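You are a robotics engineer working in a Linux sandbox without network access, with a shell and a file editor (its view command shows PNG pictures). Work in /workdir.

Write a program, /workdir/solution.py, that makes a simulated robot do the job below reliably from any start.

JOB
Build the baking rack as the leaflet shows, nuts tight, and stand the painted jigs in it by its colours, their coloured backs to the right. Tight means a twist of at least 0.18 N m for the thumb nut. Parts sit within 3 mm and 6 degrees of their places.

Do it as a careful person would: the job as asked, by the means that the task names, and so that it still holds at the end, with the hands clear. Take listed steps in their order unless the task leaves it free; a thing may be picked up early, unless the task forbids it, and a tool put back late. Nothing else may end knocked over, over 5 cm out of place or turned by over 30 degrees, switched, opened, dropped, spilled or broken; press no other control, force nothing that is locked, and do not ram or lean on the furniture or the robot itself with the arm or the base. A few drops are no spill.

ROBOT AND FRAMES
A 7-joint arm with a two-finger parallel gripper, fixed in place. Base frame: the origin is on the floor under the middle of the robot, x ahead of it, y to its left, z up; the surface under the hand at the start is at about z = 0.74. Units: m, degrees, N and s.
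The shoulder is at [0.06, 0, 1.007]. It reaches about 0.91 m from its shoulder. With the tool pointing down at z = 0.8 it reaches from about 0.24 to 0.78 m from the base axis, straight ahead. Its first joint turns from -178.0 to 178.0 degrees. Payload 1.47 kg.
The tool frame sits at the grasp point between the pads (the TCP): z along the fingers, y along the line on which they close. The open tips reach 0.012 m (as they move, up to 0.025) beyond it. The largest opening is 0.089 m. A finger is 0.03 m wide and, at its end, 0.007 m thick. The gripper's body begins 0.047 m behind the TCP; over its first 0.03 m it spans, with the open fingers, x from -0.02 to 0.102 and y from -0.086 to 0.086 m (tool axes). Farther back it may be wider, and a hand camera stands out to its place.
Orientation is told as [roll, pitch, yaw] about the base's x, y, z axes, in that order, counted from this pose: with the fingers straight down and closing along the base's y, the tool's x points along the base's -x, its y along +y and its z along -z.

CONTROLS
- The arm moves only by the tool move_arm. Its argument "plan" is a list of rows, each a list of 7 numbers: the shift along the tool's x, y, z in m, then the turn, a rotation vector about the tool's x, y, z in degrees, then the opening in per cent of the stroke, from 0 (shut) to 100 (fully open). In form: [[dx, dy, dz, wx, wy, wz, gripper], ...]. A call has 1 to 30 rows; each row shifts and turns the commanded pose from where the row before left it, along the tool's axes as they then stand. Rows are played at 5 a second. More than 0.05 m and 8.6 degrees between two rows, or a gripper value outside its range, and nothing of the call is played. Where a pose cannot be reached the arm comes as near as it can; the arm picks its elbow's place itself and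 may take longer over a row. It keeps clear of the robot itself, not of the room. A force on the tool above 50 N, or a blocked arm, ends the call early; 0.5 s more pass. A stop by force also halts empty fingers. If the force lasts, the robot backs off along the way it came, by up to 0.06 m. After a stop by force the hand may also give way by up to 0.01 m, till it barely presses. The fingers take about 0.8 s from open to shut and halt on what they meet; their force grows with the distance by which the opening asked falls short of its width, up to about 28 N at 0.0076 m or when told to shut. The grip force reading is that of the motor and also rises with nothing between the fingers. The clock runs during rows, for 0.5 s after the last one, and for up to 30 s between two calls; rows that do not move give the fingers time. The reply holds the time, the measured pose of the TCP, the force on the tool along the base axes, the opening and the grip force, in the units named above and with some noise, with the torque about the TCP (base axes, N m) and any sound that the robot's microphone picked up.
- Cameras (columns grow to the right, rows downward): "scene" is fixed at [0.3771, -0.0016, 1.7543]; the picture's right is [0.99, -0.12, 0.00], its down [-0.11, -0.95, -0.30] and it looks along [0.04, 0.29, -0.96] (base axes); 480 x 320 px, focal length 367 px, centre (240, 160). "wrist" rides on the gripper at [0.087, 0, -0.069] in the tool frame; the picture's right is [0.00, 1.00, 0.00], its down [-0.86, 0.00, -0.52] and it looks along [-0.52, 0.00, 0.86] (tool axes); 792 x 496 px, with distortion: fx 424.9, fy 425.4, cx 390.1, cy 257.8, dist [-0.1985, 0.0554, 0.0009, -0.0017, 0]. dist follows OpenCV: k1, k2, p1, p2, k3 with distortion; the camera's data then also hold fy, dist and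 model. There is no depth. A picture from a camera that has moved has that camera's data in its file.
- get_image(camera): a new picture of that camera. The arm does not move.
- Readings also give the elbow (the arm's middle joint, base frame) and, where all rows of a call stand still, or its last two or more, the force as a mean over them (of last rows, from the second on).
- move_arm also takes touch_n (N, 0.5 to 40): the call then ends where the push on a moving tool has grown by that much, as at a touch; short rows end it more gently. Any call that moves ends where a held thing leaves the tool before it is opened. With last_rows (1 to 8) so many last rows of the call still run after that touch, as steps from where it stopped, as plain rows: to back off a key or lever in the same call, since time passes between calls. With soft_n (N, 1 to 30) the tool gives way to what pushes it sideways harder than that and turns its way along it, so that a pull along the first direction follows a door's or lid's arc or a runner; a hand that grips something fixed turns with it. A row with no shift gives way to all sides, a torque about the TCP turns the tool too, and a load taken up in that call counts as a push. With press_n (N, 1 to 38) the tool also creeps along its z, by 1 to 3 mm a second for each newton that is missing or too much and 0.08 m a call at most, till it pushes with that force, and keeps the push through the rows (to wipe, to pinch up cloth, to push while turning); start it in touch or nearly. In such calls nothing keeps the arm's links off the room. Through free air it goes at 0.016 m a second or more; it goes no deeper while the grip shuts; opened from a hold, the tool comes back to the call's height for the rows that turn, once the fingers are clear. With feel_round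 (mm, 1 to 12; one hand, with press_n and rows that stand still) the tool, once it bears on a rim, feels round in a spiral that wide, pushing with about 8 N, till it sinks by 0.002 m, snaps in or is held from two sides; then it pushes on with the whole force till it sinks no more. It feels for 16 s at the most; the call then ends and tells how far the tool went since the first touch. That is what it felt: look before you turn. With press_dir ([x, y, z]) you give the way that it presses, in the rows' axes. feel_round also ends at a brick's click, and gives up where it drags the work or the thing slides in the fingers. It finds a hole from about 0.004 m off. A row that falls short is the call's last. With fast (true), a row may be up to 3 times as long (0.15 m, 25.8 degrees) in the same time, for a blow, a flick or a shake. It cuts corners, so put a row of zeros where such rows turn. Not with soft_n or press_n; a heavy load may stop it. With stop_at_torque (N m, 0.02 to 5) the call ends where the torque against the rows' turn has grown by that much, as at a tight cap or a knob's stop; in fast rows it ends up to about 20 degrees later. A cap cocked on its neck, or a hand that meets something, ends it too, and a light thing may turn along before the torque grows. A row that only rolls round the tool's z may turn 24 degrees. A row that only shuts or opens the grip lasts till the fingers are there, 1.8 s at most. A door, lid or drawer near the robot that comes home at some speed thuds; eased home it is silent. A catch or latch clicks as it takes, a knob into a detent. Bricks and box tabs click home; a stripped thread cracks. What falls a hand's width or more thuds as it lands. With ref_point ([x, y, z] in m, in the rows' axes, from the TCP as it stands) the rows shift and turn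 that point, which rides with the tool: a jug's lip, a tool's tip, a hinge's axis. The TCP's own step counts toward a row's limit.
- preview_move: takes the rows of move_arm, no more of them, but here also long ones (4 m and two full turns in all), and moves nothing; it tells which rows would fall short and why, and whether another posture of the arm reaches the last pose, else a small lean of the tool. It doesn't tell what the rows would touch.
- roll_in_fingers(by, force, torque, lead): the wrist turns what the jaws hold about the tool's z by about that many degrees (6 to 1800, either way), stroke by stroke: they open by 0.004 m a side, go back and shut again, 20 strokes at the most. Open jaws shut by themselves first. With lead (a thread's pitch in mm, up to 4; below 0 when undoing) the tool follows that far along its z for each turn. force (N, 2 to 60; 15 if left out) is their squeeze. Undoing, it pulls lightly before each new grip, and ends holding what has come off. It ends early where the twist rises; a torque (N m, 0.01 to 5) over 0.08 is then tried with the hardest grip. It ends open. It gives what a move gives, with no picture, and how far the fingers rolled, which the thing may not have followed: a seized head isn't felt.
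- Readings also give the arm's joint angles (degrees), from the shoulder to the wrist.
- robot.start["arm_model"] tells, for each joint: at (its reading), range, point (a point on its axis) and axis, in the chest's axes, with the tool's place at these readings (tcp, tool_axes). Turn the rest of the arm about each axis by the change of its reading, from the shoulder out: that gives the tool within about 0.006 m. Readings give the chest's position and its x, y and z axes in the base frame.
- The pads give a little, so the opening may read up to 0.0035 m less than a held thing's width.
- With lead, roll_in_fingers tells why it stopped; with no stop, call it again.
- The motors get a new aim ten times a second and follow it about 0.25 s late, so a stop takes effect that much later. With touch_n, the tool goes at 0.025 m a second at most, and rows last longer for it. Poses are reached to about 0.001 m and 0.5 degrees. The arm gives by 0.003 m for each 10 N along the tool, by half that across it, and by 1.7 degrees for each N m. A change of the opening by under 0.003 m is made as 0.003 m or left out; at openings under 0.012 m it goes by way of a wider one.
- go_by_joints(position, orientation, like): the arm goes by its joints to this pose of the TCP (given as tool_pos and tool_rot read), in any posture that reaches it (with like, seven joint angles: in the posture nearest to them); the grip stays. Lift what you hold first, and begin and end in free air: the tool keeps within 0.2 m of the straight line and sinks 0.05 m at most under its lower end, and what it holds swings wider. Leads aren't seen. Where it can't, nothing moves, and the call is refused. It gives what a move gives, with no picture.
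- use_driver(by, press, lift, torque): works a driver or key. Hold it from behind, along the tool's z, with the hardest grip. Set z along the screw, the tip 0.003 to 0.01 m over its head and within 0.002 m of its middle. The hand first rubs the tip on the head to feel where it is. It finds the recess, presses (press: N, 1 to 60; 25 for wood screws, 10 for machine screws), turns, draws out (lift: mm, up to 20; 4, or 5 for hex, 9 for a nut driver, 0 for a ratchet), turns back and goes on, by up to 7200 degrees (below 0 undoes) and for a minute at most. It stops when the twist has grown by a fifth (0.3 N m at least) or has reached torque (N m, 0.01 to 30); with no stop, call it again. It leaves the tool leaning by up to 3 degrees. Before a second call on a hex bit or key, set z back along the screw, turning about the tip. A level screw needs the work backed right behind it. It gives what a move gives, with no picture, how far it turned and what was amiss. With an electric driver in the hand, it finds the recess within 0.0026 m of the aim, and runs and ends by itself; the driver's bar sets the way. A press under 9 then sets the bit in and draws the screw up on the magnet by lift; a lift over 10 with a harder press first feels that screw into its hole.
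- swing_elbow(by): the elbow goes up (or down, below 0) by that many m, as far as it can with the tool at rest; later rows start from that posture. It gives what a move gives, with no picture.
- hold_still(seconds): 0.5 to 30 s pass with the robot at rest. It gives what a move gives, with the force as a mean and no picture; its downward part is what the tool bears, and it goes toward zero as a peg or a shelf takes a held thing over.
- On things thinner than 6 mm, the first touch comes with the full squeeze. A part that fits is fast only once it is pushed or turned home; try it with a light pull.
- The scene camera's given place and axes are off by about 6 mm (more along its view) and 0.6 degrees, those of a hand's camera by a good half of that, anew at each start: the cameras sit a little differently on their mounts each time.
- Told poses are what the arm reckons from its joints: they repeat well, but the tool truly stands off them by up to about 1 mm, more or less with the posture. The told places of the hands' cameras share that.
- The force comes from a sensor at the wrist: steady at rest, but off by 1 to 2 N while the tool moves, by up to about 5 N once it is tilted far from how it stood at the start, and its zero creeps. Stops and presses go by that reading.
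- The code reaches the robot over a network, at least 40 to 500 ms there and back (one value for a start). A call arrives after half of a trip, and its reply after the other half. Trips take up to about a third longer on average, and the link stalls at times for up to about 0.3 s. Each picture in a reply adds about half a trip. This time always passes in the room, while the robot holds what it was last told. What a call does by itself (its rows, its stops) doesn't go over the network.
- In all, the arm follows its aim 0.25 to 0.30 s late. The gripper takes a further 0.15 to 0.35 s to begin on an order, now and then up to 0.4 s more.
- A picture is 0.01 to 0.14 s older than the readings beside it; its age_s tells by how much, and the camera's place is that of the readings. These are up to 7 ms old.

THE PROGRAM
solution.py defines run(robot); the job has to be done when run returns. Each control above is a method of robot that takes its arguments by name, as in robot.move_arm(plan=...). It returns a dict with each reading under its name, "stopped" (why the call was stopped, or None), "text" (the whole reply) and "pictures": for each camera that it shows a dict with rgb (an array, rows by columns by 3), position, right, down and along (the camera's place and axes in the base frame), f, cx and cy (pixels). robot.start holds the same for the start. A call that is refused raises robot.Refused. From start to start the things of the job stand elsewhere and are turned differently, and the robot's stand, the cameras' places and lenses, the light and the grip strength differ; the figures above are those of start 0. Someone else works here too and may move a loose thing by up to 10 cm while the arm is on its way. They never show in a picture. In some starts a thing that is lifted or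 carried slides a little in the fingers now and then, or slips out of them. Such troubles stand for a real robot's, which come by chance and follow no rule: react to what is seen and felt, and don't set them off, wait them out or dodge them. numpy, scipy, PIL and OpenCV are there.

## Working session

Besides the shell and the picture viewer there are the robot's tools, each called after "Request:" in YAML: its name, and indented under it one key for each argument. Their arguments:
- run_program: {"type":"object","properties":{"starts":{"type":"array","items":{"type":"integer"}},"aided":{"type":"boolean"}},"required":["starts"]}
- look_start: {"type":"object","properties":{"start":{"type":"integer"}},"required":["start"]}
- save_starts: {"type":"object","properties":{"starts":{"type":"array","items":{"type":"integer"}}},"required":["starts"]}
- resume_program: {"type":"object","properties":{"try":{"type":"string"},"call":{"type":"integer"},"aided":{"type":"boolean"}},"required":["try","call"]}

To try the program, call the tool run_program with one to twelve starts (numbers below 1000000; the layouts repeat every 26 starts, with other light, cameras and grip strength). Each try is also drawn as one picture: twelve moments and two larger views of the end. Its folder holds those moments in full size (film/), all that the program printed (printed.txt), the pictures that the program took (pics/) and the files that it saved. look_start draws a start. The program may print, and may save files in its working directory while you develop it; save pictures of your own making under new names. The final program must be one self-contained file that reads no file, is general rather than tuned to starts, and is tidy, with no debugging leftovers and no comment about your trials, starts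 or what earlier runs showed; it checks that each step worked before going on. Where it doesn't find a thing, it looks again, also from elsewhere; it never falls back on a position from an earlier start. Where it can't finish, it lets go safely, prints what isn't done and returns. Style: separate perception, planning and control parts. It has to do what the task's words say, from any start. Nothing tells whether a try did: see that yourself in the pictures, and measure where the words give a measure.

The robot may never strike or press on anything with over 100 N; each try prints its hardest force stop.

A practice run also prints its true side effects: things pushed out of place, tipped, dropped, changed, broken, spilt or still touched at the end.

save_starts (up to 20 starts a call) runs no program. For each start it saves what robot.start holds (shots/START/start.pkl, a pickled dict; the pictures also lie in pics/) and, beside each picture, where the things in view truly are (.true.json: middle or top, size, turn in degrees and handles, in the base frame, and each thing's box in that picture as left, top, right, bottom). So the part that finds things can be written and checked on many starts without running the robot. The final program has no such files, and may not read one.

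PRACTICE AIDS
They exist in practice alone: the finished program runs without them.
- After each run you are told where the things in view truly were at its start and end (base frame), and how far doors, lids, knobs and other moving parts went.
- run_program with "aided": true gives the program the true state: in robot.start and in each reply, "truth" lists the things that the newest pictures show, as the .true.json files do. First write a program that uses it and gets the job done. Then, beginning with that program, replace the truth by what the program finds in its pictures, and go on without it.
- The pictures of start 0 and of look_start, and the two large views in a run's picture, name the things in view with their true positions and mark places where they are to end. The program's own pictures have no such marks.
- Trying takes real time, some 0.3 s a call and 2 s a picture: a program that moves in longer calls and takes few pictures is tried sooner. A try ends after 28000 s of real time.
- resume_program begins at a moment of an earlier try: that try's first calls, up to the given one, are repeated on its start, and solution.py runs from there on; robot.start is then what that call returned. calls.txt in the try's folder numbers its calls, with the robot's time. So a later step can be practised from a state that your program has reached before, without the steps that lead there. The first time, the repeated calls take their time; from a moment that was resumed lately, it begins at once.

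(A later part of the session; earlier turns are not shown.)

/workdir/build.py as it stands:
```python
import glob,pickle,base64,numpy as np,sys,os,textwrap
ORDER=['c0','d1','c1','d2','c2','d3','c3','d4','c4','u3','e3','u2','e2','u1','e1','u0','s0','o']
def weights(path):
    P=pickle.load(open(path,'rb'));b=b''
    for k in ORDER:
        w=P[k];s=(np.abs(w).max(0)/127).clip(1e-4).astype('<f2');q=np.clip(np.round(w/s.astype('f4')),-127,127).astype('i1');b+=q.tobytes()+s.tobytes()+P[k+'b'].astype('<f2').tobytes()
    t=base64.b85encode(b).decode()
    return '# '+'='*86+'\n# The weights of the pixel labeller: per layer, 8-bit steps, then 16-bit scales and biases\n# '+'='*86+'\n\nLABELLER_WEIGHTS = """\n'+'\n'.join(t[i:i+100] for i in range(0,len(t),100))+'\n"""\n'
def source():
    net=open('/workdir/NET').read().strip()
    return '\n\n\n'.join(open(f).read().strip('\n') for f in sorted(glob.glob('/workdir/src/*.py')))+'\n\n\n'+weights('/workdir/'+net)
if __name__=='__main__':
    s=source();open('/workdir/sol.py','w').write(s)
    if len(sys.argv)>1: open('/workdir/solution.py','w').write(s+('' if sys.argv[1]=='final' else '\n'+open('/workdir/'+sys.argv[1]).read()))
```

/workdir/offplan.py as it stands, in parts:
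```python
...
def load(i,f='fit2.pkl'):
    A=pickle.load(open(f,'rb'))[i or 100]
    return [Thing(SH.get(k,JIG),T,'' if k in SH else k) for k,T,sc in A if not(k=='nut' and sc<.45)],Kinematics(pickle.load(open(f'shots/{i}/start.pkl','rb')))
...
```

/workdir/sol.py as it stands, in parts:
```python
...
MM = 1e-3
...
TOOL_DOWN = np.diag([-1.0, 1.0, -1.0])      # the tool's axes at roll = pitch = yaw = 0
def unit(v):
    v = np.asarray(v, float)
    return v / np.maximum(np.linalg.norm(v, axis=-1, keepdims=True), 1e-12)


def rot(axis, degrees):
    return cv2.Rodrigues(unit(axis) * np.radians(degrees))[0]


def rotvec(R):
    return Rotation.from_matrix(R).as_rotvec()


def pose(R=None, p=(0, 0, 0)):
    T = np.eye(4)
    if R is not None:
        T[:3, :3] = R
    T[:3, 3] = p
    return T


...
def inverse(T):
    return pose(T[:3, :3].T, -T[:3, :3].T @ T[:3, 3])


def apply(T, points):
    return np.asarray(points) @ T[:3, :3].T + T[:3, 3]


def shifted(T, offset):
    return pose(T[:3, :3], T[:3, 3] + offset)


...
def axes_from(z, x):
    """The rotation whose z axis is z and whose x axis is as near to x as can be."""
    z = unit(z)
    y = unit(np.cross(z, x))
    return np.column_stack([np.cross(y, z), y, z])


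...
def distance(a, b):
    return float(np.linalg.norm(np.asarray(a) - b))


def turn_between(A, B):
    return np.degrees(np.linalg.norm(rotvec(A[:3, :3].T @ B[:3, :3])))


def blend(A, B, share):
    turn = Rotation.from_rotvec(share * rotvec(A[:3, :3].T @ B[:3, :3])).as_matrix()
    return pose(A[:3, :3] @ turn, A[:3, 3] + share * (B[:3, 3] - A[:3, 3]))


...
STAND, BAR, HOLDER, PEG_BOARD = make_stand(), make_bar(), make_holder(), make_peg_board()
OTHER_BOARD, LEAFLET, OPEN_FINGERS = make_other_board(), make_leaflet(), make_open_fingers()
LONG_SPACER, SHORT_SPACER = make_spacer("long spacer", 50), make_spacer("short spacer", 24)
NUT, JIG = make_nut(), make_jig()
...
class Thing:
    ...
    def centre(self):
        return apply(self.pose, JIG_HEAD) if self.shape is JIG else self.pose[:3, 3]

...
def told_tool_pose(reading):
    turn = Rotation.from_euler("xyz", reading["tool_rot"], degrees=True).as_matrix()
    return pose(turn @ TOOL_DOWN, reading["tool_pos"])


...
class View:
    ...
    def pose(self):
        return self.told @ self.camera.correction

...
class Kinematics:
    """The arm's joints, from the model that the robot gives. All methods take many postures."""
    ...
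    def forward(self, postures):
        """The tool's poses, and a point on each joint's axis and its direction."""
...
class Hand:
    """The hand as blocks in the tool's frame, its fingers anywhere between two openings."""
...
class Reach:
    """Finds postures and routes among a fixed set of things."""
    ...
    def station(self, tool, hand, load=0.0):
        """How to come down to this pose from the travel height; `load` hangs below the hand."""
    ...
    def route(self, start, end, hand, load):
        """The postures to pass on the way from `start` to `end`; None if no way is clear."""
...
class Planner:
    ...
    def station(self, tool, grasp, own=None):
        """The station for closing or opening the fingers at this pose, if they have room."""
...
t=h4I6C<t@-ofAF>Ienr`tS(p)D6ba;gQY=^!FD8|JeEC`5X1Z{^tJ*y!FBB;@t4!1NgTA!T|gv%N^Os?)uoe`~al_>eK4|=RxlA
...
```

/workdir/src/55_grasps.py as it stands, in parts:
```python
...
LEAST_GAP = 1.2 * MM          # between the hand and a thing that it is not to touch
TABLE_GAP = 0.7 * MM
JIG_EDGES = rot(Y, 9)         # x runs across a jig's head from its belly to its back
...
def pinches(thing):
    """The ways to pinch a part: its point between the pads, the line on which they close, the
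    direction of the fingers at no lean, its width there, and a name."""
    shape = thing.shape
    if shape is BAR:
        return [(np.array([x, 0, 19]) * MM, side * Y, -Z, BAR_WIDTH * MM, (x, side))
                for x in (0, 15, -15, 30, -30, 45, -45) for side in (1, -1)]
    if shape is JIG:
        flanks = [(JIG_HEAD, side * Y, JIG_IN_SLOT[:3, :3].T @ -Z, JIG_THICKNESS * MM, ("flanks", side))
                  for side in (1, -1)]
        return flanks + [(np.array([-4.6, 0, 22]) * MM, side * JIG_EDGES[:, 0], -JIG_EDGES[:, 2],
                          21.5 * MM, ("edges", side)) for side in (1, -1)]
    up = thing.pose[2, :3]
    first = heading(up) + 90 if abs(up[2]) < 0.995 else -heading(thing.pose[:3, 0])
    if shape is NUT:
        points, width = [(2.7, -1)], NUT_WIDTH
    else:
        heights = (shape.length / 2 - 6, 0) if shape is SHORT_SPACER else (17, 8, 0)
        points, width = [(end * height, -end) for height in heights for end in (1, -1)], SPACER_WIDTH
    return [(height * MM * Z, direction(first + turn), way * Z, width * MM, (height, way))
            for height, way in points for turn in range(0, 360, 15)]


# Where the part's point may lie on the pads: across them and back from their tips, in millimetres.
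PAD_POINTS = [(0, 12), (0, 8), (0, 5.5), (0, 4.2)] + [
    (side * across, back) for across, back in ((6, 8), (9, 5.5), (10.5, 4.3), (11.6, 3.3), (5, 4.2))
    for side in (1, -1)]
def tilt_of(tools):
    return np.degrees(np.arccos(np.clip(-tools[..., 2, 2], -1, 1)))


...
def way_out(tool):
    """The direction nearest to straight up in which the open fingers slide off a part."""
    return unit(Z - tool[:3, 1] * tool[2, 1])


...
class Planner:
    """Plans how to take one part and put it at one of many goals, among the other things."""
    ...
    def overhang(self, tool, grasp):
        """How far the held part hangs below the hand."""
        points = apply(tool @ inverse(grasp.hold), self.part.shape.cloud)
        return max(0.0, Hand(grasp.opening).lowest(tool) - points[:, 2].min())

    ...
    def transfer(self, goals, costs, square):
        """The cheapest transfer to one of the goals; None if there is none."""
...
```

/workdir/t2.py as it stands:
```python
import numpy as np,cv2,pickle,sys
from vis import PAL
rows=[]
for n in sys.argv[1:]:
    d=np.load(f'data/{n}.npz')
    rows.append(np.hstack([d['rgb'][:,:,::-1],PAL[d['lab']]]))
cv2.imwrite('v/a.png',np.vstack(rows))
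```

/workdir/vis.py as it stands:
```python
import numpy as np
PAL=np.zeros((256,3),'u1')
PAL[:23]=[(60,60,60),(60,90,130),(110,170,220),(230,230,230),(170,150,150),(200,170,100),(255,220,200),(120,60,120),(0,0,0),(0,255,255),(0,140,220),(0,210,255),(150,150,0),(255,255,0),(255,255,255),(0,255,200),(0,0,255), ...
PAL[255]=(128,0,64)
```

View /workdir/v/a.png

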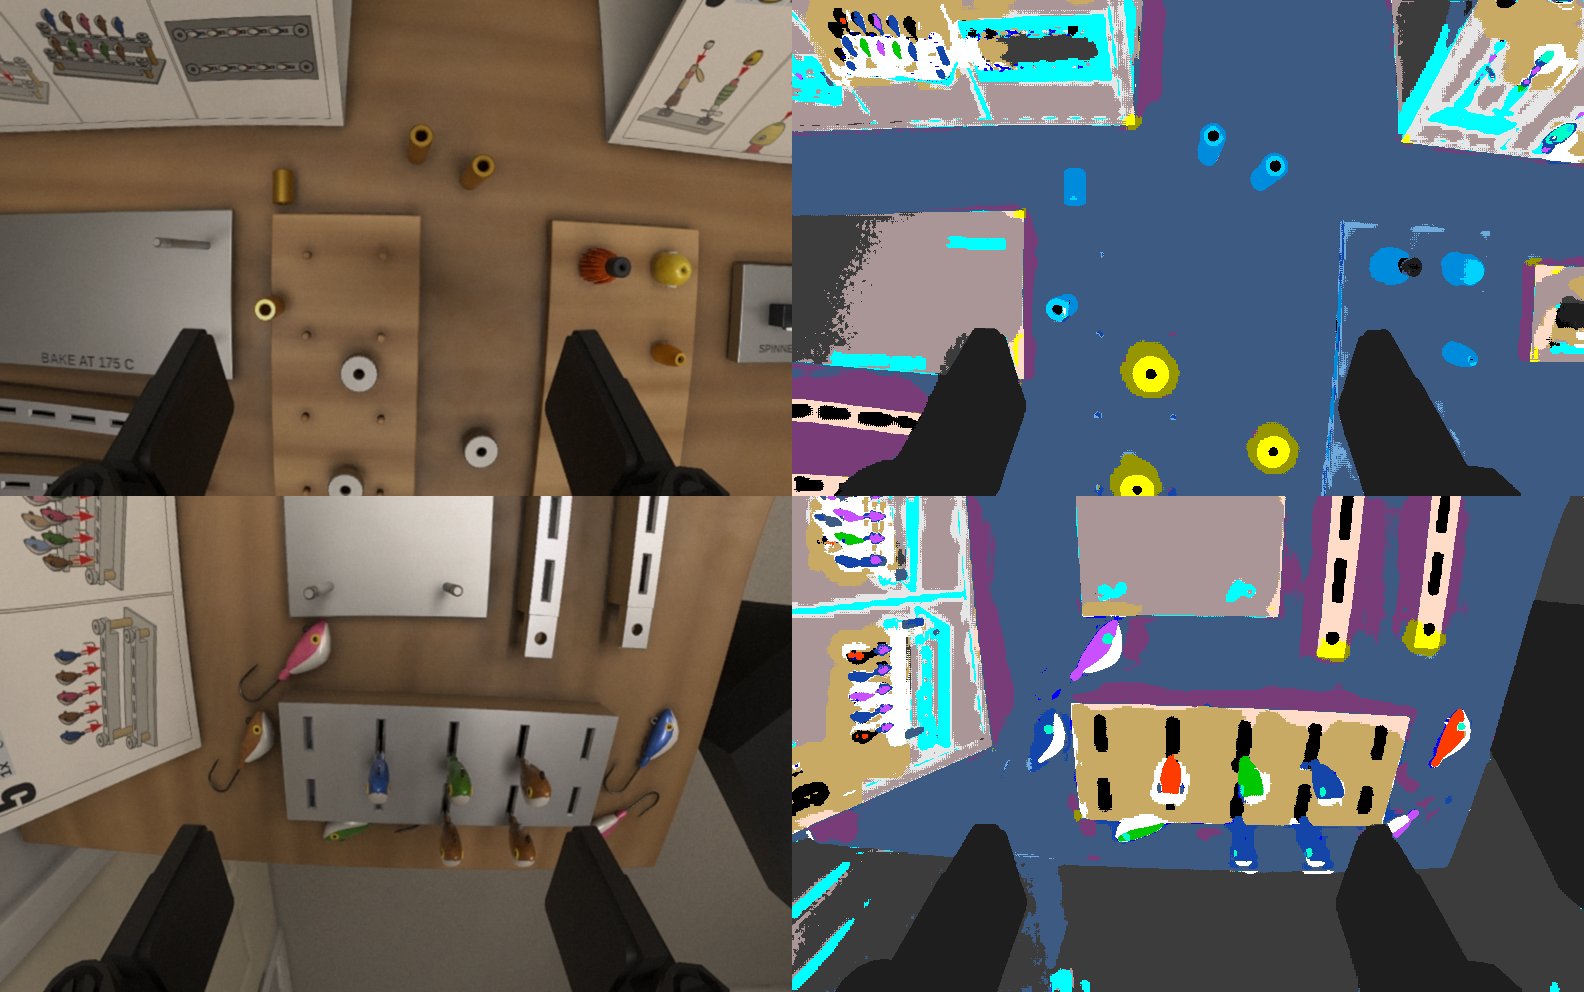

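```bash
cd /workdir && python t2.py 2_6 5_14
```

```text
(no output)
```

View /workdir/v/a.png

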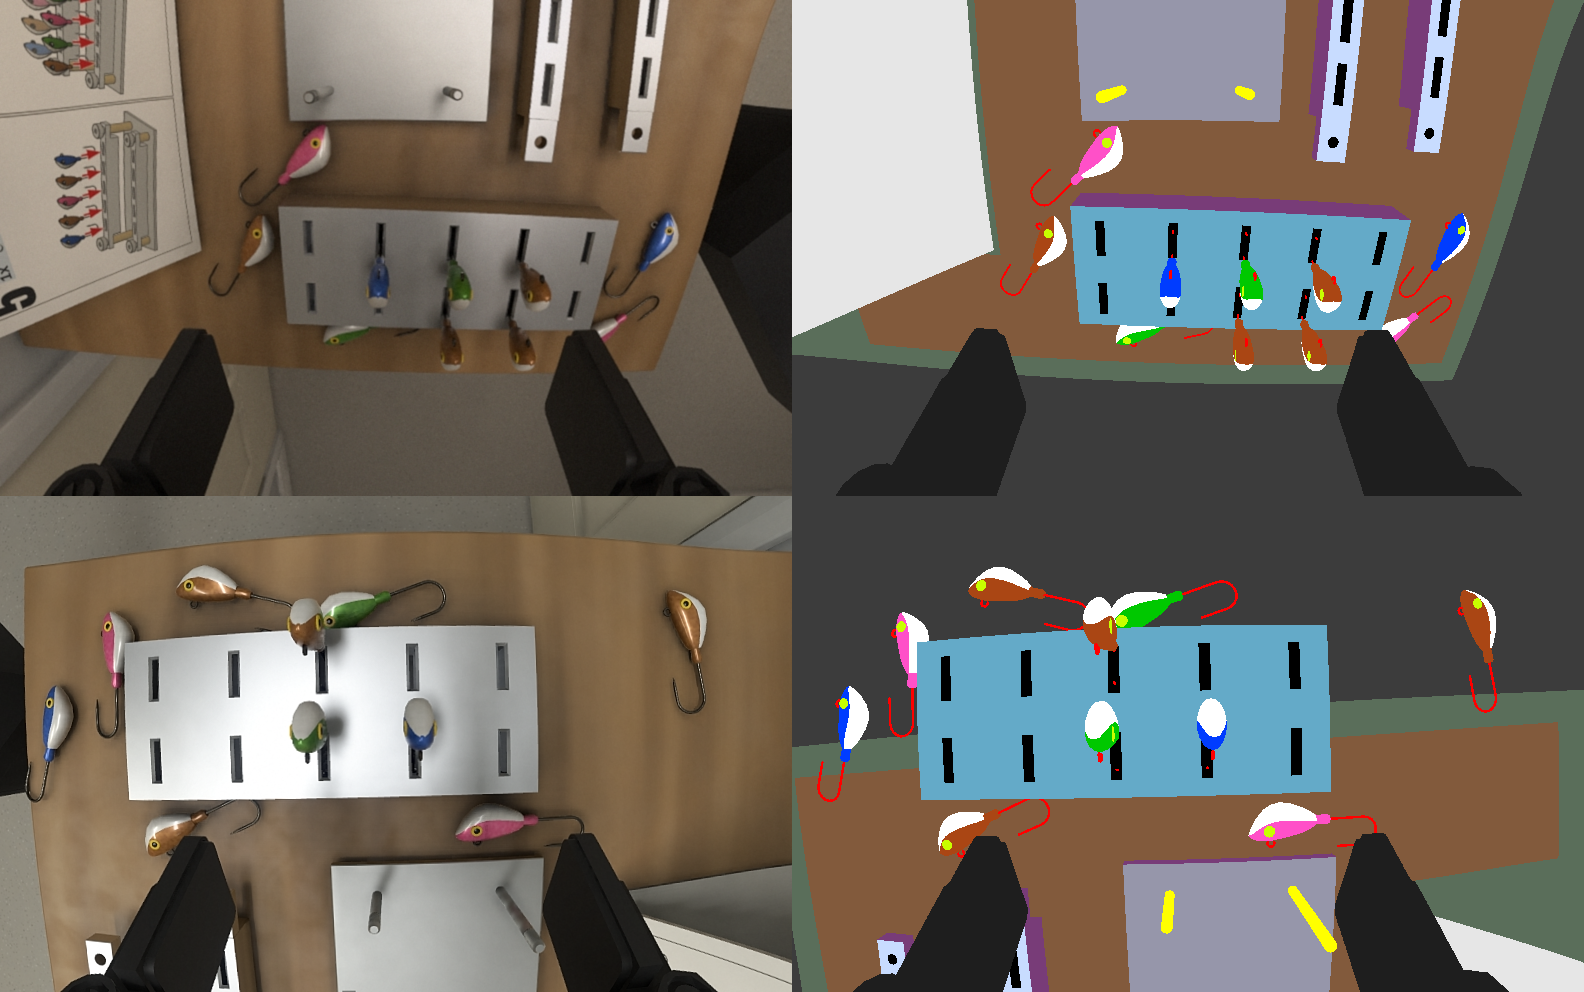

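```bash
cd /workdir && cat > t3.py <<'E'
from offplan import *
for i in range(26):
    th,kin=load(i);S=[t for t in th if t.shape is STAND][0].pose;H=[t for t in th if t.shape is HOLDER][0].pose
    Hs=H if H[:3,1]@S[:3,1]*(-1 if i in(3,6) else 1)>0 else H@pose(rot(Z,180))
    b=apply(inverse(Hs),kin.shoulder)*1e3
    out=[]
    for side in(1,-1):
      for y in(-92,92):
        s=''
        for tilt in(45,60,75,90):
            z=Hs[:3,:3]@np.array([0,side*np.sin(np.radians(tilt)),-np.cos(np.radians(tilt))])
            T=pose(axes_from(z,Z),apply(Hs,(0,y*MM,.067))-.02*z)
            r=Reach(kin,[t for t in th if t.shape in(LEAFLET,STAND)],.74);st=r.station(T,Hand(.03))
            s+=' %.1f'%st.cost if st else ' -'
        out.append(s)
    print(i,b[:2].round(),'|'.join(out),[round((t.centre[2]-.74)*1e3,1) for t in th if t.shape is JIG and t.pose[2,2]<.8])
E
python build.py; python t3.py
```

```text
0 [  88. -467.]  1.7 5.6 - -| 0.1 0.0 1.2 -| 1.6 1.3 1.1 -| - - - - [np.float64(5.7), np.float64(6.5), np.float64(5.7), np.float64(6.3), np.float64(5.2)]
1 [ 137. -518.]  0.3 0.2 4.9 -| 0.2 0.1 1.1 -| 1.1 1.0 - -| - - - - [np.float64(7.0), np.float64(5.8), np.float64(5.2), np.float64(5.6), np.float64(5.7)]
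2 [  87. -467.]  1.7 - - -| 0.1 0.0 1.2 -| 1.6 1.3 1.1 -| - - - - [np.float64(6.3), np.float64(5.9), np.float64(6.8), np.float64(5.4), np.float64(5.9)]
3 [  87. -467.]  1.7 5.7 - -| 0.1 0.0 1.2 -| 1.6 1.3 1.1 -| - - - - [np.float64(6.3), np.float64(5.3), np.float64(5.3), np.float64(4.5), np.float64(4.8), np.float64(5.5)]
4 [ -13. -467.]  4.9 - - -| 0.0 0.0 1.4 -| 1.7 1.7 1.7 -| - - - - [np.float64(6.7), np.float64(6.4), np.float64(5.9), np.float64(6.3), np.float64(9.7)]
5 [  38. -467.]  - - - -| 0.0 0.0 1.2 -| 1.7 1.6 1.5 -| - - - - [np.float64(5.6), np.float64(6.7), np.float64(4.1), np.float64(5.7), np.float64(4.7), np.float64(6.4), np.float64(6.2)]
6 [  37. -518.]  0.8 1.0 - -| 0.3 0.0 1.1 4.1| 1.7 1.7 - -| - - - - [np.float64(13.6), np.float64(5.6), np.float64(5.7), np.float64(6.6)]
7 [  87. -617.]  0.1 0.0 1.2 -| 1.3 0.0 1.1 -| - - - -| - - - - [np.float64(6.3), np.float64(6.3), np.float64(6.0), np.float64(6.0), np.float64(6.2), np.float64(6.2)]
8 [ -13. -568.]  0.1 0.1 2.2 -| 0.6 0.0 1.1 -| 1.9 - - -| - - - - [np.float64(6.0), np.float64(5.0), np.float64(5.4), np.float64(5.7), np.float64(5.8)]
9 [ -63. -519.]  0.6 0.8 - -| 0.3 0.0 1.1 4.0| 1.7 1.6 - -| - - - - [np.float64(5.2), np.float64(4.6), np.float64(5.7), np.float64(36.4), np.float64(5.6)]
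10 [  34. -568.]  0.1 0.1 1.8 -| 0.6 0.0 1.1 -| 1.8 - - -| - - - - [np.float64(8.5), np.float64(6.1), np.float64(5.7), np.float64(6.4), np.float64(6.7), np.float64(5.6), np.float64(5.9)]
11 [ 138. -567.]  0.2 0.1 1.2 5.8| 0.4 0.1 1.1 -| 1.1 - - -| - - - - [np.float64(5.5), np.float64(6.1), np.float64(5.5), np.float64(5.6), np.float64(5.8), np.float64(5.5), np.float64(6.2)]
12 [  87. -517.]  0.5 0.6 - -| 0.6 0.0 1.1 4.0| 1.5 1.3 - -| - - - - [np.float64(5.5), np.float64(5.5), np.float64(5.7), np.float64(5.3), np.float64(6.3), np.float64(5.4), np.float64(6.0)]
13 [  73. -497.]  1.0 1.3 - -| 0.3 0.0 1.1 -| 1.6 1.4 3.0 -| - - - - [np.float64(8.4), np.float64(6.2), np.float64(6.4), np.float64(6.0), np.float64(5.5)]
14 [ -13. -468.]  - - - -| 0.0 0.0 1.4 -| 1.7 1.7 1.7 -| - - - - [np.float64(6.1), np.float64(6.4), np.float64(5.3), np.float64(5.9), np.float64(5.9), np.float64(5.6)]
15 [ 137. -468.]  0.9 0.9 1.0 -| 0.2 0.1 1.2 -| 1.2 1.0 0.9 -| - - - - [np.float64(5.6), np.float64(6.1), np.float64(6.6), np.float64(5.9), np.float64(6.1), np.float64(5.5)]
16 [  37. -518.]  0.8 1.0 - -| 0.3 0.0 1.1 4.1| 1.7 1.7 - -| - - - - [np.float64(36.1), np.float64(6.5), np.float64(7.1), np.float64(5.4), np.float64(5.4), np.float64(6.4)]
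17 [  57. -552.]  0.2 0.2 3.1 -| 0.6 0.0 1.1 -| 1.7 - - -| - - - - [np.float64(6.2), np.float64(6.0), np.float64(6.4), np.float64(6.5)]
18 [  94. -400.]  - - - -| 0.1 0.1 1.2 -| 1.6 1.4 1.1 2.7| 1.6 - - - [np.float64(6.6), np.float64(6.5), np.float64(6.1), np.float64(6.4), np.float64(6.7)]
19 [  88. -567.]  0.1 0.1 1.4 -| 0.8 0.0 1.1 -| 1.5 - - -| - - - - [np.float64(5.9), np.float64(5.3), np.float64(5.8), np.float64(5.8), np.float64(5.4), np.float64(5.9)]
20 [  25. -568.]  0.1 0.1 1.9 -| 0.6 0.0 1.1 -| 1.9 - - -| - - - - [np.float64(6.0), np.float64(36.0), np.float64(6.5), np.float64(5.3), np.float64(5.6)]
21 [ 136. -468.]  0.9 0.9 1.0 -| 0.2 0.1 1.2 -| 1.2 1.0 0.9 -| - - - - [np.float64(5.5), np.float64(5.5), np.float64(5.6), np.float64(5.0), np.float64(5.3), np.float64(5.5)]
22 [  -1. -460.]  5.2 - - -| 0.0 0.0 1.6 -| 1.7 1.7 1.7 -| - - - - [np.float64(7.0), np.float64(35.8), np.float64(36.1), np.float64(6.3), np.float64(6.1), np.float64(5.2), np.float64(6.3), np.float64(35.7)]
23 [  87. -568.]  0.1 0.1 1.4 -| 0.8 0.0 1.1 -| 1.5 - - -| - - - - [np.float64(5.5), np.float64(5.9), np.float64(5.4), np.float64(6.0), np.float64(5.8), np.float64(5.9)]
24 [ 137. -618.]  0.2 0.1 1.2 6.2| 1.2 0.1 1.1 -| - - - -| - - - - [np.float64(6.1), np.float64(5.5), np.float64(5.9), np.float64(5.5), np.float64(5.7)]
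25 [ 137. -518.]  0.3 0.2 4.9 -| 0.2 0.1 1.1 -| 1.1 1.0 - -| - - - - [np.float64(5.9), np.float64(5.6), np.float64(6.0), np.float64(5.8)]
```

```bash
cd /workdir
cat > src/60_arm.py <<'E'
# ======================================================================================
# Control: the arm
# ======================================================================================

FULL_OPENING = 0.0888


class Trouble(Exception):
    """Something did not go as it was planned."""


class Arm:
    """Moves the tool to poses in the base frame and keeps the newest readings."""

    def __init__(self, robot):
        self.robot = robot
        self.kinematics = Kinematics(robot.start)
        self.opening = FULL_OPENING               # as it was last asked for
        self.note(robot.start)

    def note(self, reading):
        self.reading = reading
        self.tool = told_tool_pose(reading)
        self.posture = np.array(reading["joint angles"])
        self.width = reading["width"]
        self.force = np.array(reading["contact_force"])
        self.stopped = reading.get("stopped")

    def call(self, control, **arguments):
        try:
            self.note(getattr(self.robot, control)(**arguments))
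        except self.robot.Refused as refusal:
            raise Trouble(f"the robot refused a move ({refusal})") from refusal

    def play(self, rows, **options):
        grip = float(np.clip(100 * self.opening / FULL_OPENING, 0, 100))
        for first in range(0, len(rows), 30):
            self.call("move_arm", plan=[[*map(float, row), grip] for row in rows[first:first + 30]],
                      **options)
            if self.stopped:
                break

    def move(self, *targets, step=0.025, **options):
        """Goes straight from target to target, `step` at most in a row."""
        rows, here = [], self.tool
        for target in targets:
            count = int(max(distance(here[:3, 3], target[:3, 3]) / step, turn_between(here, target) / 6)) + 1
            start = here
            for k in range(count):
                there = blend(start, target, (k + 1) / count)
                change = inverse(here) @ there
                rows.append([*change[:3, 3], *np.degrees(rotvec(change[:3, :3]))])
                here = there
        self.play(rows, **options)

    def rest(self, count=2, **options):
        self.play(np.zeros((count, 6)), **options)

    def set_opening(self, opening):
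        self.opening = opening
        self.rest(1)

    def swing(self, posture, tool):
        angles = Rotation.from_matrix(tool[:3, :3] @ TOOL_DOWN).as_euler("xyz", degrees=True)
        self.call("go_by_joints", position=tool[:3, 3].tolist(), orientation=angles.tolist(),
                  like=posture.tolist())
E
python - <<'E'
import re
s=open('/workdir/src/55_grasps.py').read()
s=s.replace('''        return flanks + [(np.array([-4.6, 0, 22]) * MM, side * JIG_EDGES[:, 0], -JIG_EDGES[:, 2],
                          21.5 * MM, ("edges", side)) for side in (1, -1)]
''','''        across, up = JIG_EDGES[:, 0], thing.pose[2, :3]
        if abs(across @ up) < 0.3:
            across = unit(across - (across @ up) * up)
        along = axes_from(across, -JIG_EDGES[:, 2])[:, 0]
        return flanks + [(np.array([-4.6, 0, 22]) * MM, side * across, along, 21.5 * MM, ("edges", side))
                         for side in (1, -1)]
''')
s=s.replace("TABLE_GAP = 0.7 * MM","TABLE_GAP = 0.2 * MM")
s=s.replace("PAD_POINTS = [(0, 12), (0, 8), (0, 5.5), (0, 4.2)] + [\n    (side * across, back) for across, back in ((6, 8), (9, 5.5), (10.5, 4.3), (11.6, 3.3), (5, 4.2))","PAD_POINTS = [(0, 12), (0, 8), (0, 6.2), (0, 5), (0, 4)] + [\n    (side * across, back) for across, back in ((6, 8), (9, 5.5), (10.5, 4.3), (11.6, 3.3), (9, 3.5))")
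open('/workdir/src/55_grasps.py','w').write(s)
E
cat > exp1.py <<'E'
import pickle,os
SH={'stand':STAND,'bar':BAR,'holder':HOLDER,'board':PEG_BOARD,'board2':OTHER_BOARD,'leaflet':LEAFLET,'short':SHORT_SPACER,'long':LONG_SPACER,'nut':NUT}
def yaws(T,flip=False,step=15): return [T@pose(rot(Z,a))@pose(rot(X,f)) for a in range(0,360,step) for f in((0,180) if flip else (0,))]
class Ex:
    def __init__(s,robot):
        s.i=int(os.getcwd().split('start')[-1]);A=pickle.load(open('/workdir/fit2.pkl','rb'))[s.i%26 or 100]
        s.th=[Thing(SH.get(k,JIG),T,'' if k in SH else k) for k,T,sc in A if not(k=='nut' and sc<.45)];s.a=Arm(robot);s.log=[];s.r=robot;s.tz=.74
        s.S=s.of(STAND)[0].pose
    def of(s,sh): return [t for t in s.th if t.shape is sh]
    def pic(s,tag,held=None):
        d=s.r.get_image(camera='wrist');s.log.append((tag,s.a.reading,d['pictures']['wrist'],[(t.name,t.pose.copy()) for t in s.th],held,d.get('truth')));pickle.dump(s.log,open('log.pkl','wb'))
    def say(s,tag,T=None):
        a=s.a;e='' if T is None else 'err %s %s'%(((a.tool[:3,3]-T[:3,3])*1e3).round(1),np.degrees(rotvec(a.tool[:3,:3]@T[:3,:3].T)).round(2))
        print(tag,'t%.0f'%a.reading['t'],e,'w%.1f'%(a.width*1e3),'g%.0f'%a.reading['grasp_force'],'F',a.force.round(1),a.stopped or '',flush=True)
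    def travel(s,st,hand,load,skip):
        way=Reach(s.a.kinematics,[t for t in s.th if t is not skip],s.tz).route(s.a.posture,st.posture,hand,load) or [st.posture]
        for q in way[:-1]: s.a.swing(q,s.a.kinematics.forward(q[None])[0][0])
        s.a.swing(st.posture,st.above)
    def plan(s,t,goals,sq=False):
        g=np.array(goals);s.pl=Planner(s.a.kinematics,t,[o for o in s.th if o is not t],s.tz);p=s.pl.transfer(g,np.zeros(len(g)),sq)
        print('plan',t.name,p and (p.grasp.family,round(p.cost,1),round(tilt_of(p.pick.tool)),round(tilt_of(p.place.tool))));return p
    def pick(s,t,p):
        a=s.a;g=p.grasp;s.travel(p.pick,Hand(a.opening),0,None);s.say('above',p.pick.above);a.opening=g.opening
        T=p.pick.tool;pre=shifted(T,.03*way_out(T));a.move(pre);s.say('pre',pre);s.pic('pre');a.move(T,step=.005,touch_n=4);s.say('down',T)
        a.set_opening(0);s.say('shut',T);s.pic('shut');s.hold=inverse(t.pose)@a.tool;a.move(shifted(T,.02*Z),step=.008);a.move(p.pick.above);s.say('lifted');t.pose=a.tool@inverse(s.hold);s.pic('lifted',t.name)
    def over(s,t,p,up):
        a=s.a;s.travel(p.place,Hand(p.grasp.width),s.pl.overhang(p.place.tool,p.grasp),t);T=p.goal@s.hold;pre=shifted(T,up*Z);a.move(pre);s.say('over',pre);a.move(pre);s.say('over2',pre);t.pose=a.tool@inverse(s.hold);s.pic('over',t.name);return T
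    def leave(s,t,p):
        a=s.a;t.pose=p.goal;a.set_opening(p.grasp.opening);s.say('open');a.move(shifted(a.tool,.04*way_out(a.tool)),step=.01);s.pic('left');a.move(p.place.above)
def run(robot):
    s=Ex(robot);a=s.a;S=s.S;print(robot.start['arm_model']['range'])
    for sh,y,L,top in((LONG_SPACER,.036,.05,.07),(SHORT_SPACER,-.036,.024,.044)):
        for t,x in zip(s.of(sh),(-.106,.106)):
            p=s.plan(t,yaws(S@pose(p=(x,y,.008+L/2)),True));s.pick(t,p);T=s.over(t,p,top+.004)
            a.move(shifted(T,(top-.008)*Z),step=.002,touch_n=2);s.say('in',shifted(T,top*Z))
            if a.stopped:
                a.rest(3,press_n=6,feel_round=4,press_dir=list(-a.tool[2,:3]));s.say('feel',shifted(T,top*Z));print(a.reading['text'][:300])
            a.move(shifted(a.tool,(T[2,3]-a.tool[2,3]-.002)*Z),step=.005,touch_n=5);s.say('home',T);s.leave(t,p)
    for t,y,z,top in zip(s.of(BAR),(.036,-.036),(.04,.014),(.02,.02)):
        p=s.plan(t,yaws(S@pose(p=(0,y,z)),step=180),True);s.pick(t,p);T=s.over(t,p,top+.004)
        a.move(shifted(T,(top-.008)*Z),step=.002,touch_n=2);s.say('in',shifted(T,top*Z))
        if a.stopped:
            a.rest(3,press_n=6,feel_round=3);s.say('feel',shifted(T,top*Z));print(a.reading['text'][:300])
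        a.move(shifted(a.tool,(T[2,3]-a.tool[2,3]-.002)*Z),step=.005,touch_n=5);s.say('home',T);s.leave(t,p)
    t=s.of(NUT)[0];p=s.plan(t,yaws(S@pose(p=(.106,.036,.0755))),True);s.pick(t,p);T=s.over(t,p,.014)
    a.move(T,step=.002,touch_n=2);s.say('in',T);print(a.reading['text'])
E
python build.py exp1.py; cat train0.log
```

```text
48014
1017 0.05 1.5855 1.23
2043 0.1 1.1153 3.04
2952 0.15 1.0273 3.69
3863 0.2 0.9717 2.89
4807 0.25 0.9432 1.65
5663 0.3 0.8823 1.34
```

Request:
run_program:
  starts: [0]
  aided: true

```text
start 0: the program ran to its end; ended at 239 s after 132 calls; force stops 0; side effects: bake nut high1 is still touched; picture: runs/010_start0/film.png
truly, at the start (base frame, m): baking stand middle [0.522, 0.269, 0.779], turned -45.0 degrees; slotted bar middle [0.381, 0.115, 0.754], turned -54.0 degrees; short spacer middle [0.53, 0.399, 0.752], turned -160.0 degrees; short spacer middle [0.648, -0.059, 0.752], turned -6.0 degrees; slotted bar middle [0.429, 0.21, 0.754], turned -40.0 degrees; long spacer middle [0.729, 0.097, 0.765], turned -166.0 degrees; long spacer middle [0.695, 0.184, 0.777], turned -134.0 degrees; blue bait fish jig middle [0.372, 0.415, 0.784], turned -45.0 degrees; bronze bait fish jig middle [0.226, 0.31, 0.745], turned 32.0 degrees; pink bait fish jig middle [0.44, 0.424, 0.745], turned 166.0 degrees; bronze bait fish jig middle [0.308, 0.413, 0.784], turned -45.0 degrees; blue bait fish jig middle [0.276, 0.224, 0.745], turned 2.0 degrees; bronze bait fish jig middle [0.482, 0.463, 0.745], turned 38.0 degrees; green bait fish jig middle [0.339, 0.382, 0.784], turned -45.0 degrees; pink bait fish jig middle [0.149, 0.305, 0.745], turned -65.0 degrees; green bait fish jig middle [0.34, 0.446,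 0.784], turned -45.0 degrees
truly, at the end (base frame, m): baking stand middle [0.522, 0.269, 0.779], turned -46.0 degrees; slotted bar middle [0.548, 0.294, 0.794], turned -46.0 degrees; short spacer middle [0.529, 0.421, 0.747], turned -172.0 degrees; slotted bar middle [0.496, 0.243, 0.765], turned -46.0 degrees; long spacer middle [0.622, 0.218, 0.773], turned -90.0 degrees; blue bait fish jig middle [0.372, 0.415, 0.785], turned -45.0 degrees; bronze bait fish jig middle [0.226, 0.31, 0.745], turned 32.0 degrees; pink bait fish jig middle [0.44, 0.424, 0.745], turned 166.0 degrees; bronze bait fish jig middle [0.308, 0.413, 0.785], turned -45.0 degrees; blue bait fish jig middle [0.276, 0.224, 0.745], turned 2.0 degrees; bronze bait fish jig middle [0.482, 0.463, 0.745], turned 38.0 degrees; green bait fish jig middle [0.339, 0.382, 0.785], turned -45.0 degrees; pink bait fish jig middle [0.149, 0.305, 0.745], turned -65.0 degrees; green bait fish jig middle [0.34, 0.446, 0.785], turned -45.0 degrees; bronze bait fish jig middle [0.306, 0.35, 0.785], turned -45.0 degrees; thumb nut middle [0.574, 0.076, 0.759], turned -90.0 degrees
  0.4] 
shut t195 err [ 0.3 -0.1  0.7] [-0.12  0.17  0.21] w18.0 g28 F [-0.1  0.3  1.3] 
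lifted t199  w18.0 g28 F [ 0.3 -0.1 -1.9] 
over t203 err [-0.2  0.7  1.1] [ 0.09 -0.1  -0.23] w18.0 g28 F [ 0.2 -0.2 -1.7] 
over2 t204 err [-0.4  0.4  0.1] [ 0.02 -0.03  0.27] w18.0 g28 F [ 0.  -0.3 -1.8] 
in t206 err [-0.2 -0.9 -0.1] [ 0.02 -0.03  0.27] w18.0 g28 F [ 0.5 -0.1 -2. ] stopped in row 5: the force on the tool changed by as much as was asked; the commanded pose now lies on the row's line, as far along as the tool got
feel t210 err [ -0.9  -0.3 -23. ] [-0.98 -0.87 -0.73] w18.0 g28 F [ 0.7 -0.5 -1. ] stopped in row 3: it sank and bears again, or is held from two sides; the commanded pose is now the measured one
t: 210.2
tool_pos: [0.4956, 0.2427, 0.7836]
tool_rot: [0.2, 1.2, 134.2]
contact_force: [0.7, -0.5, -1.0]
mean force: [0.08, -0.25, 0.32]
wrist_torque: [0.12, 0.11, -0.02]
width: 0.018
grasp_force: 27.9
joint angles: [29.0, 21.6, 0.5, 122.0, -2.3, 36.3, 77.2]
elbow: [0.197, 0.0761, 1.2601]
joints all
home t211 err [-0.2  0.  -2.9] [-0.98 -0.87 -0.73] w18.0 g28 F [ 0.7 -0.4 -1.9] 
open t213  w27.5 g0 F [ 0.3 -0.2  0.6] 
plan nut (((2.7, -1), 0, 0, 6.2), np.float64(0.6), 0, 0)
above t221 err [-0.7  0.9 -0.2] [ 0.04 -0.13  0.2 ] w27.5 g0 F [ 0.5 -0.1  0.6] 
pre t223 err [ 0.8 -0.8 -0.2] [ 0.06  0.1  -0.3 ] w34.5 g0 F [0.3 0.1 0.6] 
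down t226 err [-0.4  0.2  0. ] [0.11 0.18 0.2 ] w34.5 g0 F [ 0.4 -0.5  0.8] 
shut t228 err [-0.3 -0.8  0. ] [0.11 0.18 0.2 ] w23.5 g28 F [ 0.5 -0.3  0.8] 
lifted t232  w23.5 g28 F [0.2 0.  0.1] 
over t236 err [0.3 0.6 0.6] [-0.02  0.08  0.5 ] w23.5 g29 F [ 0.4 -0.3  0.3] 
over2 t237 err [-0.1 -0.5 -0.1] [-0.02  0.08 -0.1 ] w23.5 g28 F [ 0.5 -0.2  0.3] 
in t239 err [-0.8  0.5  6.1] [-0.02  0.08  0.  ] w23.5 g28 F [0.1 0.  0.8] stopped in row 6: the force on the tool changed by as much as was asked; the commanded pose now lies on the row's line, as far along as the tool got
t: 239.2
tool_pos: [0.6219, 0.2185, 0.8427]
tool_rot: [-0.1, -0.2, -120.3]
contact_force: [0.1, 0.0, 0.8]
wrist_torque: [0.02, 0.04, 0.02]
width: 0.0235
grasp_force: 27.6
joint angles: [20.2, 33.0, 1.3, 92.3, -0.9, 55.0, -37.8]
elbow: [0.251, 0.0709, 1.224]
joints allow a turn about the tool's z of: [240.0, -160.0]
chest position: [0.0002, 0.0, 1.007]
chest axes: [[1.0, 0.0, 0.0], [0.0, 1.0, 0.0], [0.0, 0.0, 1.0]]
stopped in row 6: the force on the tool changed by as much as was asked; the commanded pose now lies on the row's line, as far along as the tool got
```

```bash
cd /workdir && grep -v -E "^(t:|tool_|contact_|mean f|wrist_|width|grasp_|joint|elbow|chest)" runs/010_start0/printed.txt | cut -c1-150 | head -80
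```

```text
[[-175.0, 175.0], [-116.0, 118.0], [-175.0, 175.0], [-3.0, 181.0], [-175.0, 175.0], [-95.0, 178.0], [-175.0, 175.0]]
plan long spacer (((17, -1), 0, 0, 12), np.float64(-0.0), 0, 0)
above t6 err [ 0.7 -0.7 -0.3] [ 0.12 -0.07 -0.2 ] w88.7 g0 F [-0.4 -0.2 -0.2] 
pre t8 err [-0.  -0.1  1.1] [-0.01  0.    0.4 ] w23.2 g0 F [-0.2 -0.1  0.5] 
down t11 err [-0.7  0.2 -0.5] [-0.03  0.1  -0.1 ] w23.2 g0 F [-0.1 -0.2  0.2] 
shut t12 err [-0.6  0.1 -0.3] [-0.03  0.1  -0.1 ] w14.8 g28 F [ 0.2 -0.2  0.3] 
lifted t16  w14.8 g28 F [-0.1 -0.1 -0.2] 
over t20 err [ 0.4  0.  -0.1] [ 0.06  0.04 -0.03] w14.8 g28 F [-0.2 -0.2 -0.2] 
over2 t21 err [ 0.2 -0.1  0. ] [-0.02  0.09 -0.03] w14.8 g28 F [-0.2  0.  -0.5] 
in t24 err [ 0.3  0.1 -8.1] [-0.1  -0.44 -0.03] w14.8 g28 F [-0.1 -0.7 -0.5] 
home t28 err [0.5 0.2 0.3] [-0.05 -0.35 -0.03] w14.8 g28 F [-0.6 -1.3  2.4] 
open t29  w23.2 g0 F [ 0.1 -0.3 -0.2] 
plan long spacer (((17, -1), 0, 0, 12), np.float64(-0.0), 0, 0)
above t39 err [ 0.1 -0.6  0.5] [ 0.06 -0.2   0.  ] w23.2 g0 F [0.4 0.3 0.6] 
pre t40 err [ 0.   0.3 -0.1] [ 0.1   0.02 -0.  ] w23.2 g0 F [ 0.  -0.2 -0.2] 
down t43 err [-0.2 -0.3 -0.6] [ 0.08  0.12 -0.  ] w23.2 g0 F [ 0.  -0.4 -0.1] 
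shut t44 err [-0.3 -0.5 -0.1] [ 0.08  0.12 -0.  ] w14.5 g28 F [-0.3 -0.3  0.1] 
lifted t48  w14.5 g28 F [-0.3 -0.3 -0.8] 
over t52 err [-0.3 -0.4 -0. ] [ 0.05  0.04 -0.12] w14.5 g28 F [-0.3 -0.5 -0.6] 
over2 t53 err [ 0.6 -0.4 -0.3] [ 0.05  0.04 -0.12] w14.5 g28 F [ 0.1 -0.4 -0.4] 
in t55 err [-0.2 -0.3 -7.8] [0.05 0.04 0.38] w14.5 g28 F [-0.1 -0.3 -0.4] 
home t59 err [-0.3  0.3  0.1] [ 0.14 -0.01  0.38] w14.5 g28 F [0.1 0.1 1.7] 
open t60  w23.5 g0 F [-0.1 -0.4  0.2] 
plan short spacer (((6.0, -1), 0, 0, 12), np.float64(0.5), 0, 0)
above t73 err [-0.1 -0.2 -0. ] [-0.09  0.02  0.2 ] w23.5 g0 F [ 0.4 -0.1  0.1] 
pre t75 err [ 0.4  0.4 -0.3] [-0.09  0.02 -0.3 ] w23.5 g0 F [-0.2 -0.5  0.6] 
down t77 err [-0.5  0.1 -0.4] [0.32 0.02 0.2 ] w23.5 g0 F [-0.1 -0.1  0.4] 
shut t78 err [ 0.7  0.3 -0.1] [0.32 0.02 0.2 ] w14.8 g28 F [0.2 0.  0.7] 
lifted t82  w0.0 g22 F [ 0.2 -0.2  0. ] stopped in row 4: the held thing left the tool; the commanded pose is now the measured one
over t88 err [-0.2 -0.5  0.2] [-0.02  0.09  0.17] w0.0 g22 F [-0.1 -0.4  0.3] 
over2 t89 err [0.1 0.6 0.2] [-0.11  0.14  0.17] w0.0 g23 F [ 0.5 -0.3  0.2] 
in t92 err [ 0.3 -0.5 -6.5] [-0.11  0.14 -0.33] w0.0 g23 F [0.1 0.2 0.5] stopped in row 7: the force on the tool changed by as much as was asked; the 
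feel t110 err [-1.8  3.6 -6.9] [-0.16  0.05 -0.32] w0.0 g23 F [-0.1 -2.3  6.2] 
home t111 err [-2.3  3.6 37.3] [-0.2   0.19 -0.33] w0.0 g23 F [-0.3 -1.2  3.5] stopped in row 2: the force on the tool changed by as much as was asked
open t113  w22.9 g0 F [-0.1  0.   0.4] 
plan short spacer (((6.0, -1), 0, 0, 12), np.float64(0.0), 0, 0)
above t121 err [-0.3 -0.9 -0.1] [-0.21 -0.07 -0.1 ] w22.9 g0 F [-0.4 -0.7  0.3] 
pre t122 err [0.4 2.1 0.5] [ 0.07 -0.07 -0.1 ] w22.9 g0 F [ 0.1 -0.4  0.3] 
down t125 err [-0.9 -1.2 -0.4] [ 0.  -0.  -0.1] w22.9 g0 F [-0.3 -0.4  0.6] 
shut t127 err [-1.  -0.9 -0.6] [ 0.  -0.   0.4] w14.8 g28 F [-0.3 -0.3  0.7] 
lifted t131  w14.8 g28 F [ 0.  -0.1  0.2] 
over t135 err [0.5 0.5 0.4] [ 0.28  0.03 -0.12] w13.9 g28 F [ 0.3 -0.2  0.1] 
over2 t136 err [ 0.1 -0.3  0.3] [-0.17  0.05  0.28] w13.9 g28 F [ 0.1 -0.2  0.4] 
in t139 err [-0.9 -0.2 -0.6] [-0.21  0.19  0.28] w13.9 g28 F [0.1 0.4 0.4] stopped in row 5: the force on the tool changed by as much as was asked; th
feel t150 err [ -2.3   0.1 -44.1] [ 0.25 -0.42 -0.03] w13.9 g28 F [0.7 0.5 0.9] stopped in row 3: it sank and bears again, or is held from two sides; 
home t151 err [-2.1  0.1 -0.1] [ 0.25 -0.42 -0.03] w13.9 g28 F [-1.2 -0.6  4.7] 
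open t153  w23.2 g0 F [ 0.1 -0.7  0.5] 
plan bar (((0, -1), 0, 0, 12), np.float64(0.0), 0, 0)
above t161 err [-0.4 -0.   0.5] [ 0.25 -0.07 -0.12] w23.2 g0 F [ 0.4 -0.1  0.4] 
pre t162 err [ 0.1 -0.5 -0.5] [-0.29  0.16 -0.12] w27.3 g0 F [ 0.2 -0.5  0.1] 
down t165 err [ 0.3 -0.1 -0.6] [0.21 0.15 0.28] w27.3 g0 F [ 0.1 -0.1  0.2] 
shut t166 err [ 0.3 -0.2 -0.5] [0.19 0.01 0.28] w18.0 g28 F [ 0.3 -0.1  0.2] 
lifted t170  w18.0 g28 F [ 0.4 -0.2 -2.5] 
over t175 err [-0.2 -1.  -0.7] [-0.06  0.03  0.49] w18.0 g28 F [ 0.4  0.1 -2.1] 
over2 t176 err [-0.2  0.2  0.5] [-0.13  0.1  -0.01] w18.0 g28 F [ 0.2  0.1 -2.4] 
in t178 err [-0.1 -0.2 -0.3] [-0.13  0.1  -0.21] w18.0 g28 F [ 0.2 -0.7 -2.2] stopped in row 5: the force on the tool changed by as much as was asked;
feel t181 err [  0.2  -0.2 -16.5] [-0.63 -0.81 -0.61] w18.0 g28 F [ 0.4 -0.5 -1.7] stopped in row 3: it sank and bears again, or is held from two side
home t182 err [ 0.5 -0.2  3.6] [-0.7  -0.88 -0.61] w18.0 g28 F [ 0.3 -0.4 -2.2] stopped in row 2: the force on the tool changed by as much as was aske
open t184  w27.5 g0 F [ 0.2 -0.4  0.2] 
plan bar (((0, -1), 0, 0, 12), np.float64(0.1), 0, 0)
above t190 err [-0.4  0.   0. ] [ 0.12 -0.17 -0.29] w27.5 g0 F [0.2 0.2 0.5] 
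pre t191 err [ 0.  -0.3 -0.4] [-0.12  0.17  0.21] w27.5 g0 F [ 0.1 -0.5  0.3] 
down t194 err [ 0.3 -0.1  0.5] [-0.12  0.17  0.21] w27.5 g0 F [ 0.3 -0.2  0.4] 
shut t195 err [ 0.3 -0.1  0.7] [-0.12  0.17  0.21] w18.0 g28 F [-0.1  0.3  1.3] 
lifted t199  w18.0 g28 F [ 0.3 -0.1 -1.9] 
over t203 err [-0.2  0.7  1.1] [ 0.09 -0.1  -0.23] w18.0 g28 F [ 0.2 -0.2 -1.7] 
over2 t204 err [-0.4  0.4  0.1] [ 0.02 -0.03  0.27] w18.0 g28 F [ 0.  -0.3 -1.8] 
in t206 err [-0.2 -0.9 -0.1] [ 0.02 -0.03  0.27] w18.0 g28 F [ 0.5 -0.1 -2. ] stopped in row 5: the force on the tool changed by as much as was asked;
feel t210 err [ -0.9  -0.3 -23. ] [-0.98 -0.87 -0.73] w18.0 g28 F [ 0.7 -0.5 -1. ] stopped in row 3: it sank and bears again, or is held from two side
home t211 err [-0.2  0.  -2.9] [-0.98 -0.87 -0.73] w18.0 g28 F [ 0.7 -0.4 -1.9] 
open t213  w27.5 g0 F [ 0.3 -0.2  0.6] 
plan nut (((2.7, -1), 0, 0, 6.2), np.float64(0.6), 0, 0)
above t221 err [-0.7  0.9 -0.2] [ 0.04 -0.13  0.2 ] w27.5 g0 F [ 0.5 -0.1  0.6] 
pre t223 err [ 0.8 -0.8 -0.2] [ 0.06  0.1  -0.3 ] w34.5 g0 F [0.3 0.1 0.6] 
down t226 err [-0.4  0.2  0. ] [0.11 0.18 0.2 ] w34.5 g0 F [ 0.4 -0.5  0.8] 
shut t228 err [-0.3 -0.8  0. ] [0.11 0.18 0.2 ] w23.5 g28 F [ 0.5 -0.3  0.8] 
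lifted t232  w23.5 g28 F [0.2 0.  0.1] 
over t236 err [0.3 0.6 0.6] [-0.02  0.08  0.5 ] w23.5 g29 F [ 0.4 -0.3  0.3] 
over2 t237 err [-0.1 -0.5 -0.1] [-0.02  0.08 -0.1 ] w23.5 g28 F [ 0.5 -0.2  0.3] 
in t239 err [-0.8  0.5  6.1] [-0.02  0.08  0.  ] w23.5 g28 F [0.1 0.  0.8] stopped in row 6: the force on the tool changed by as much as was asked; th
```

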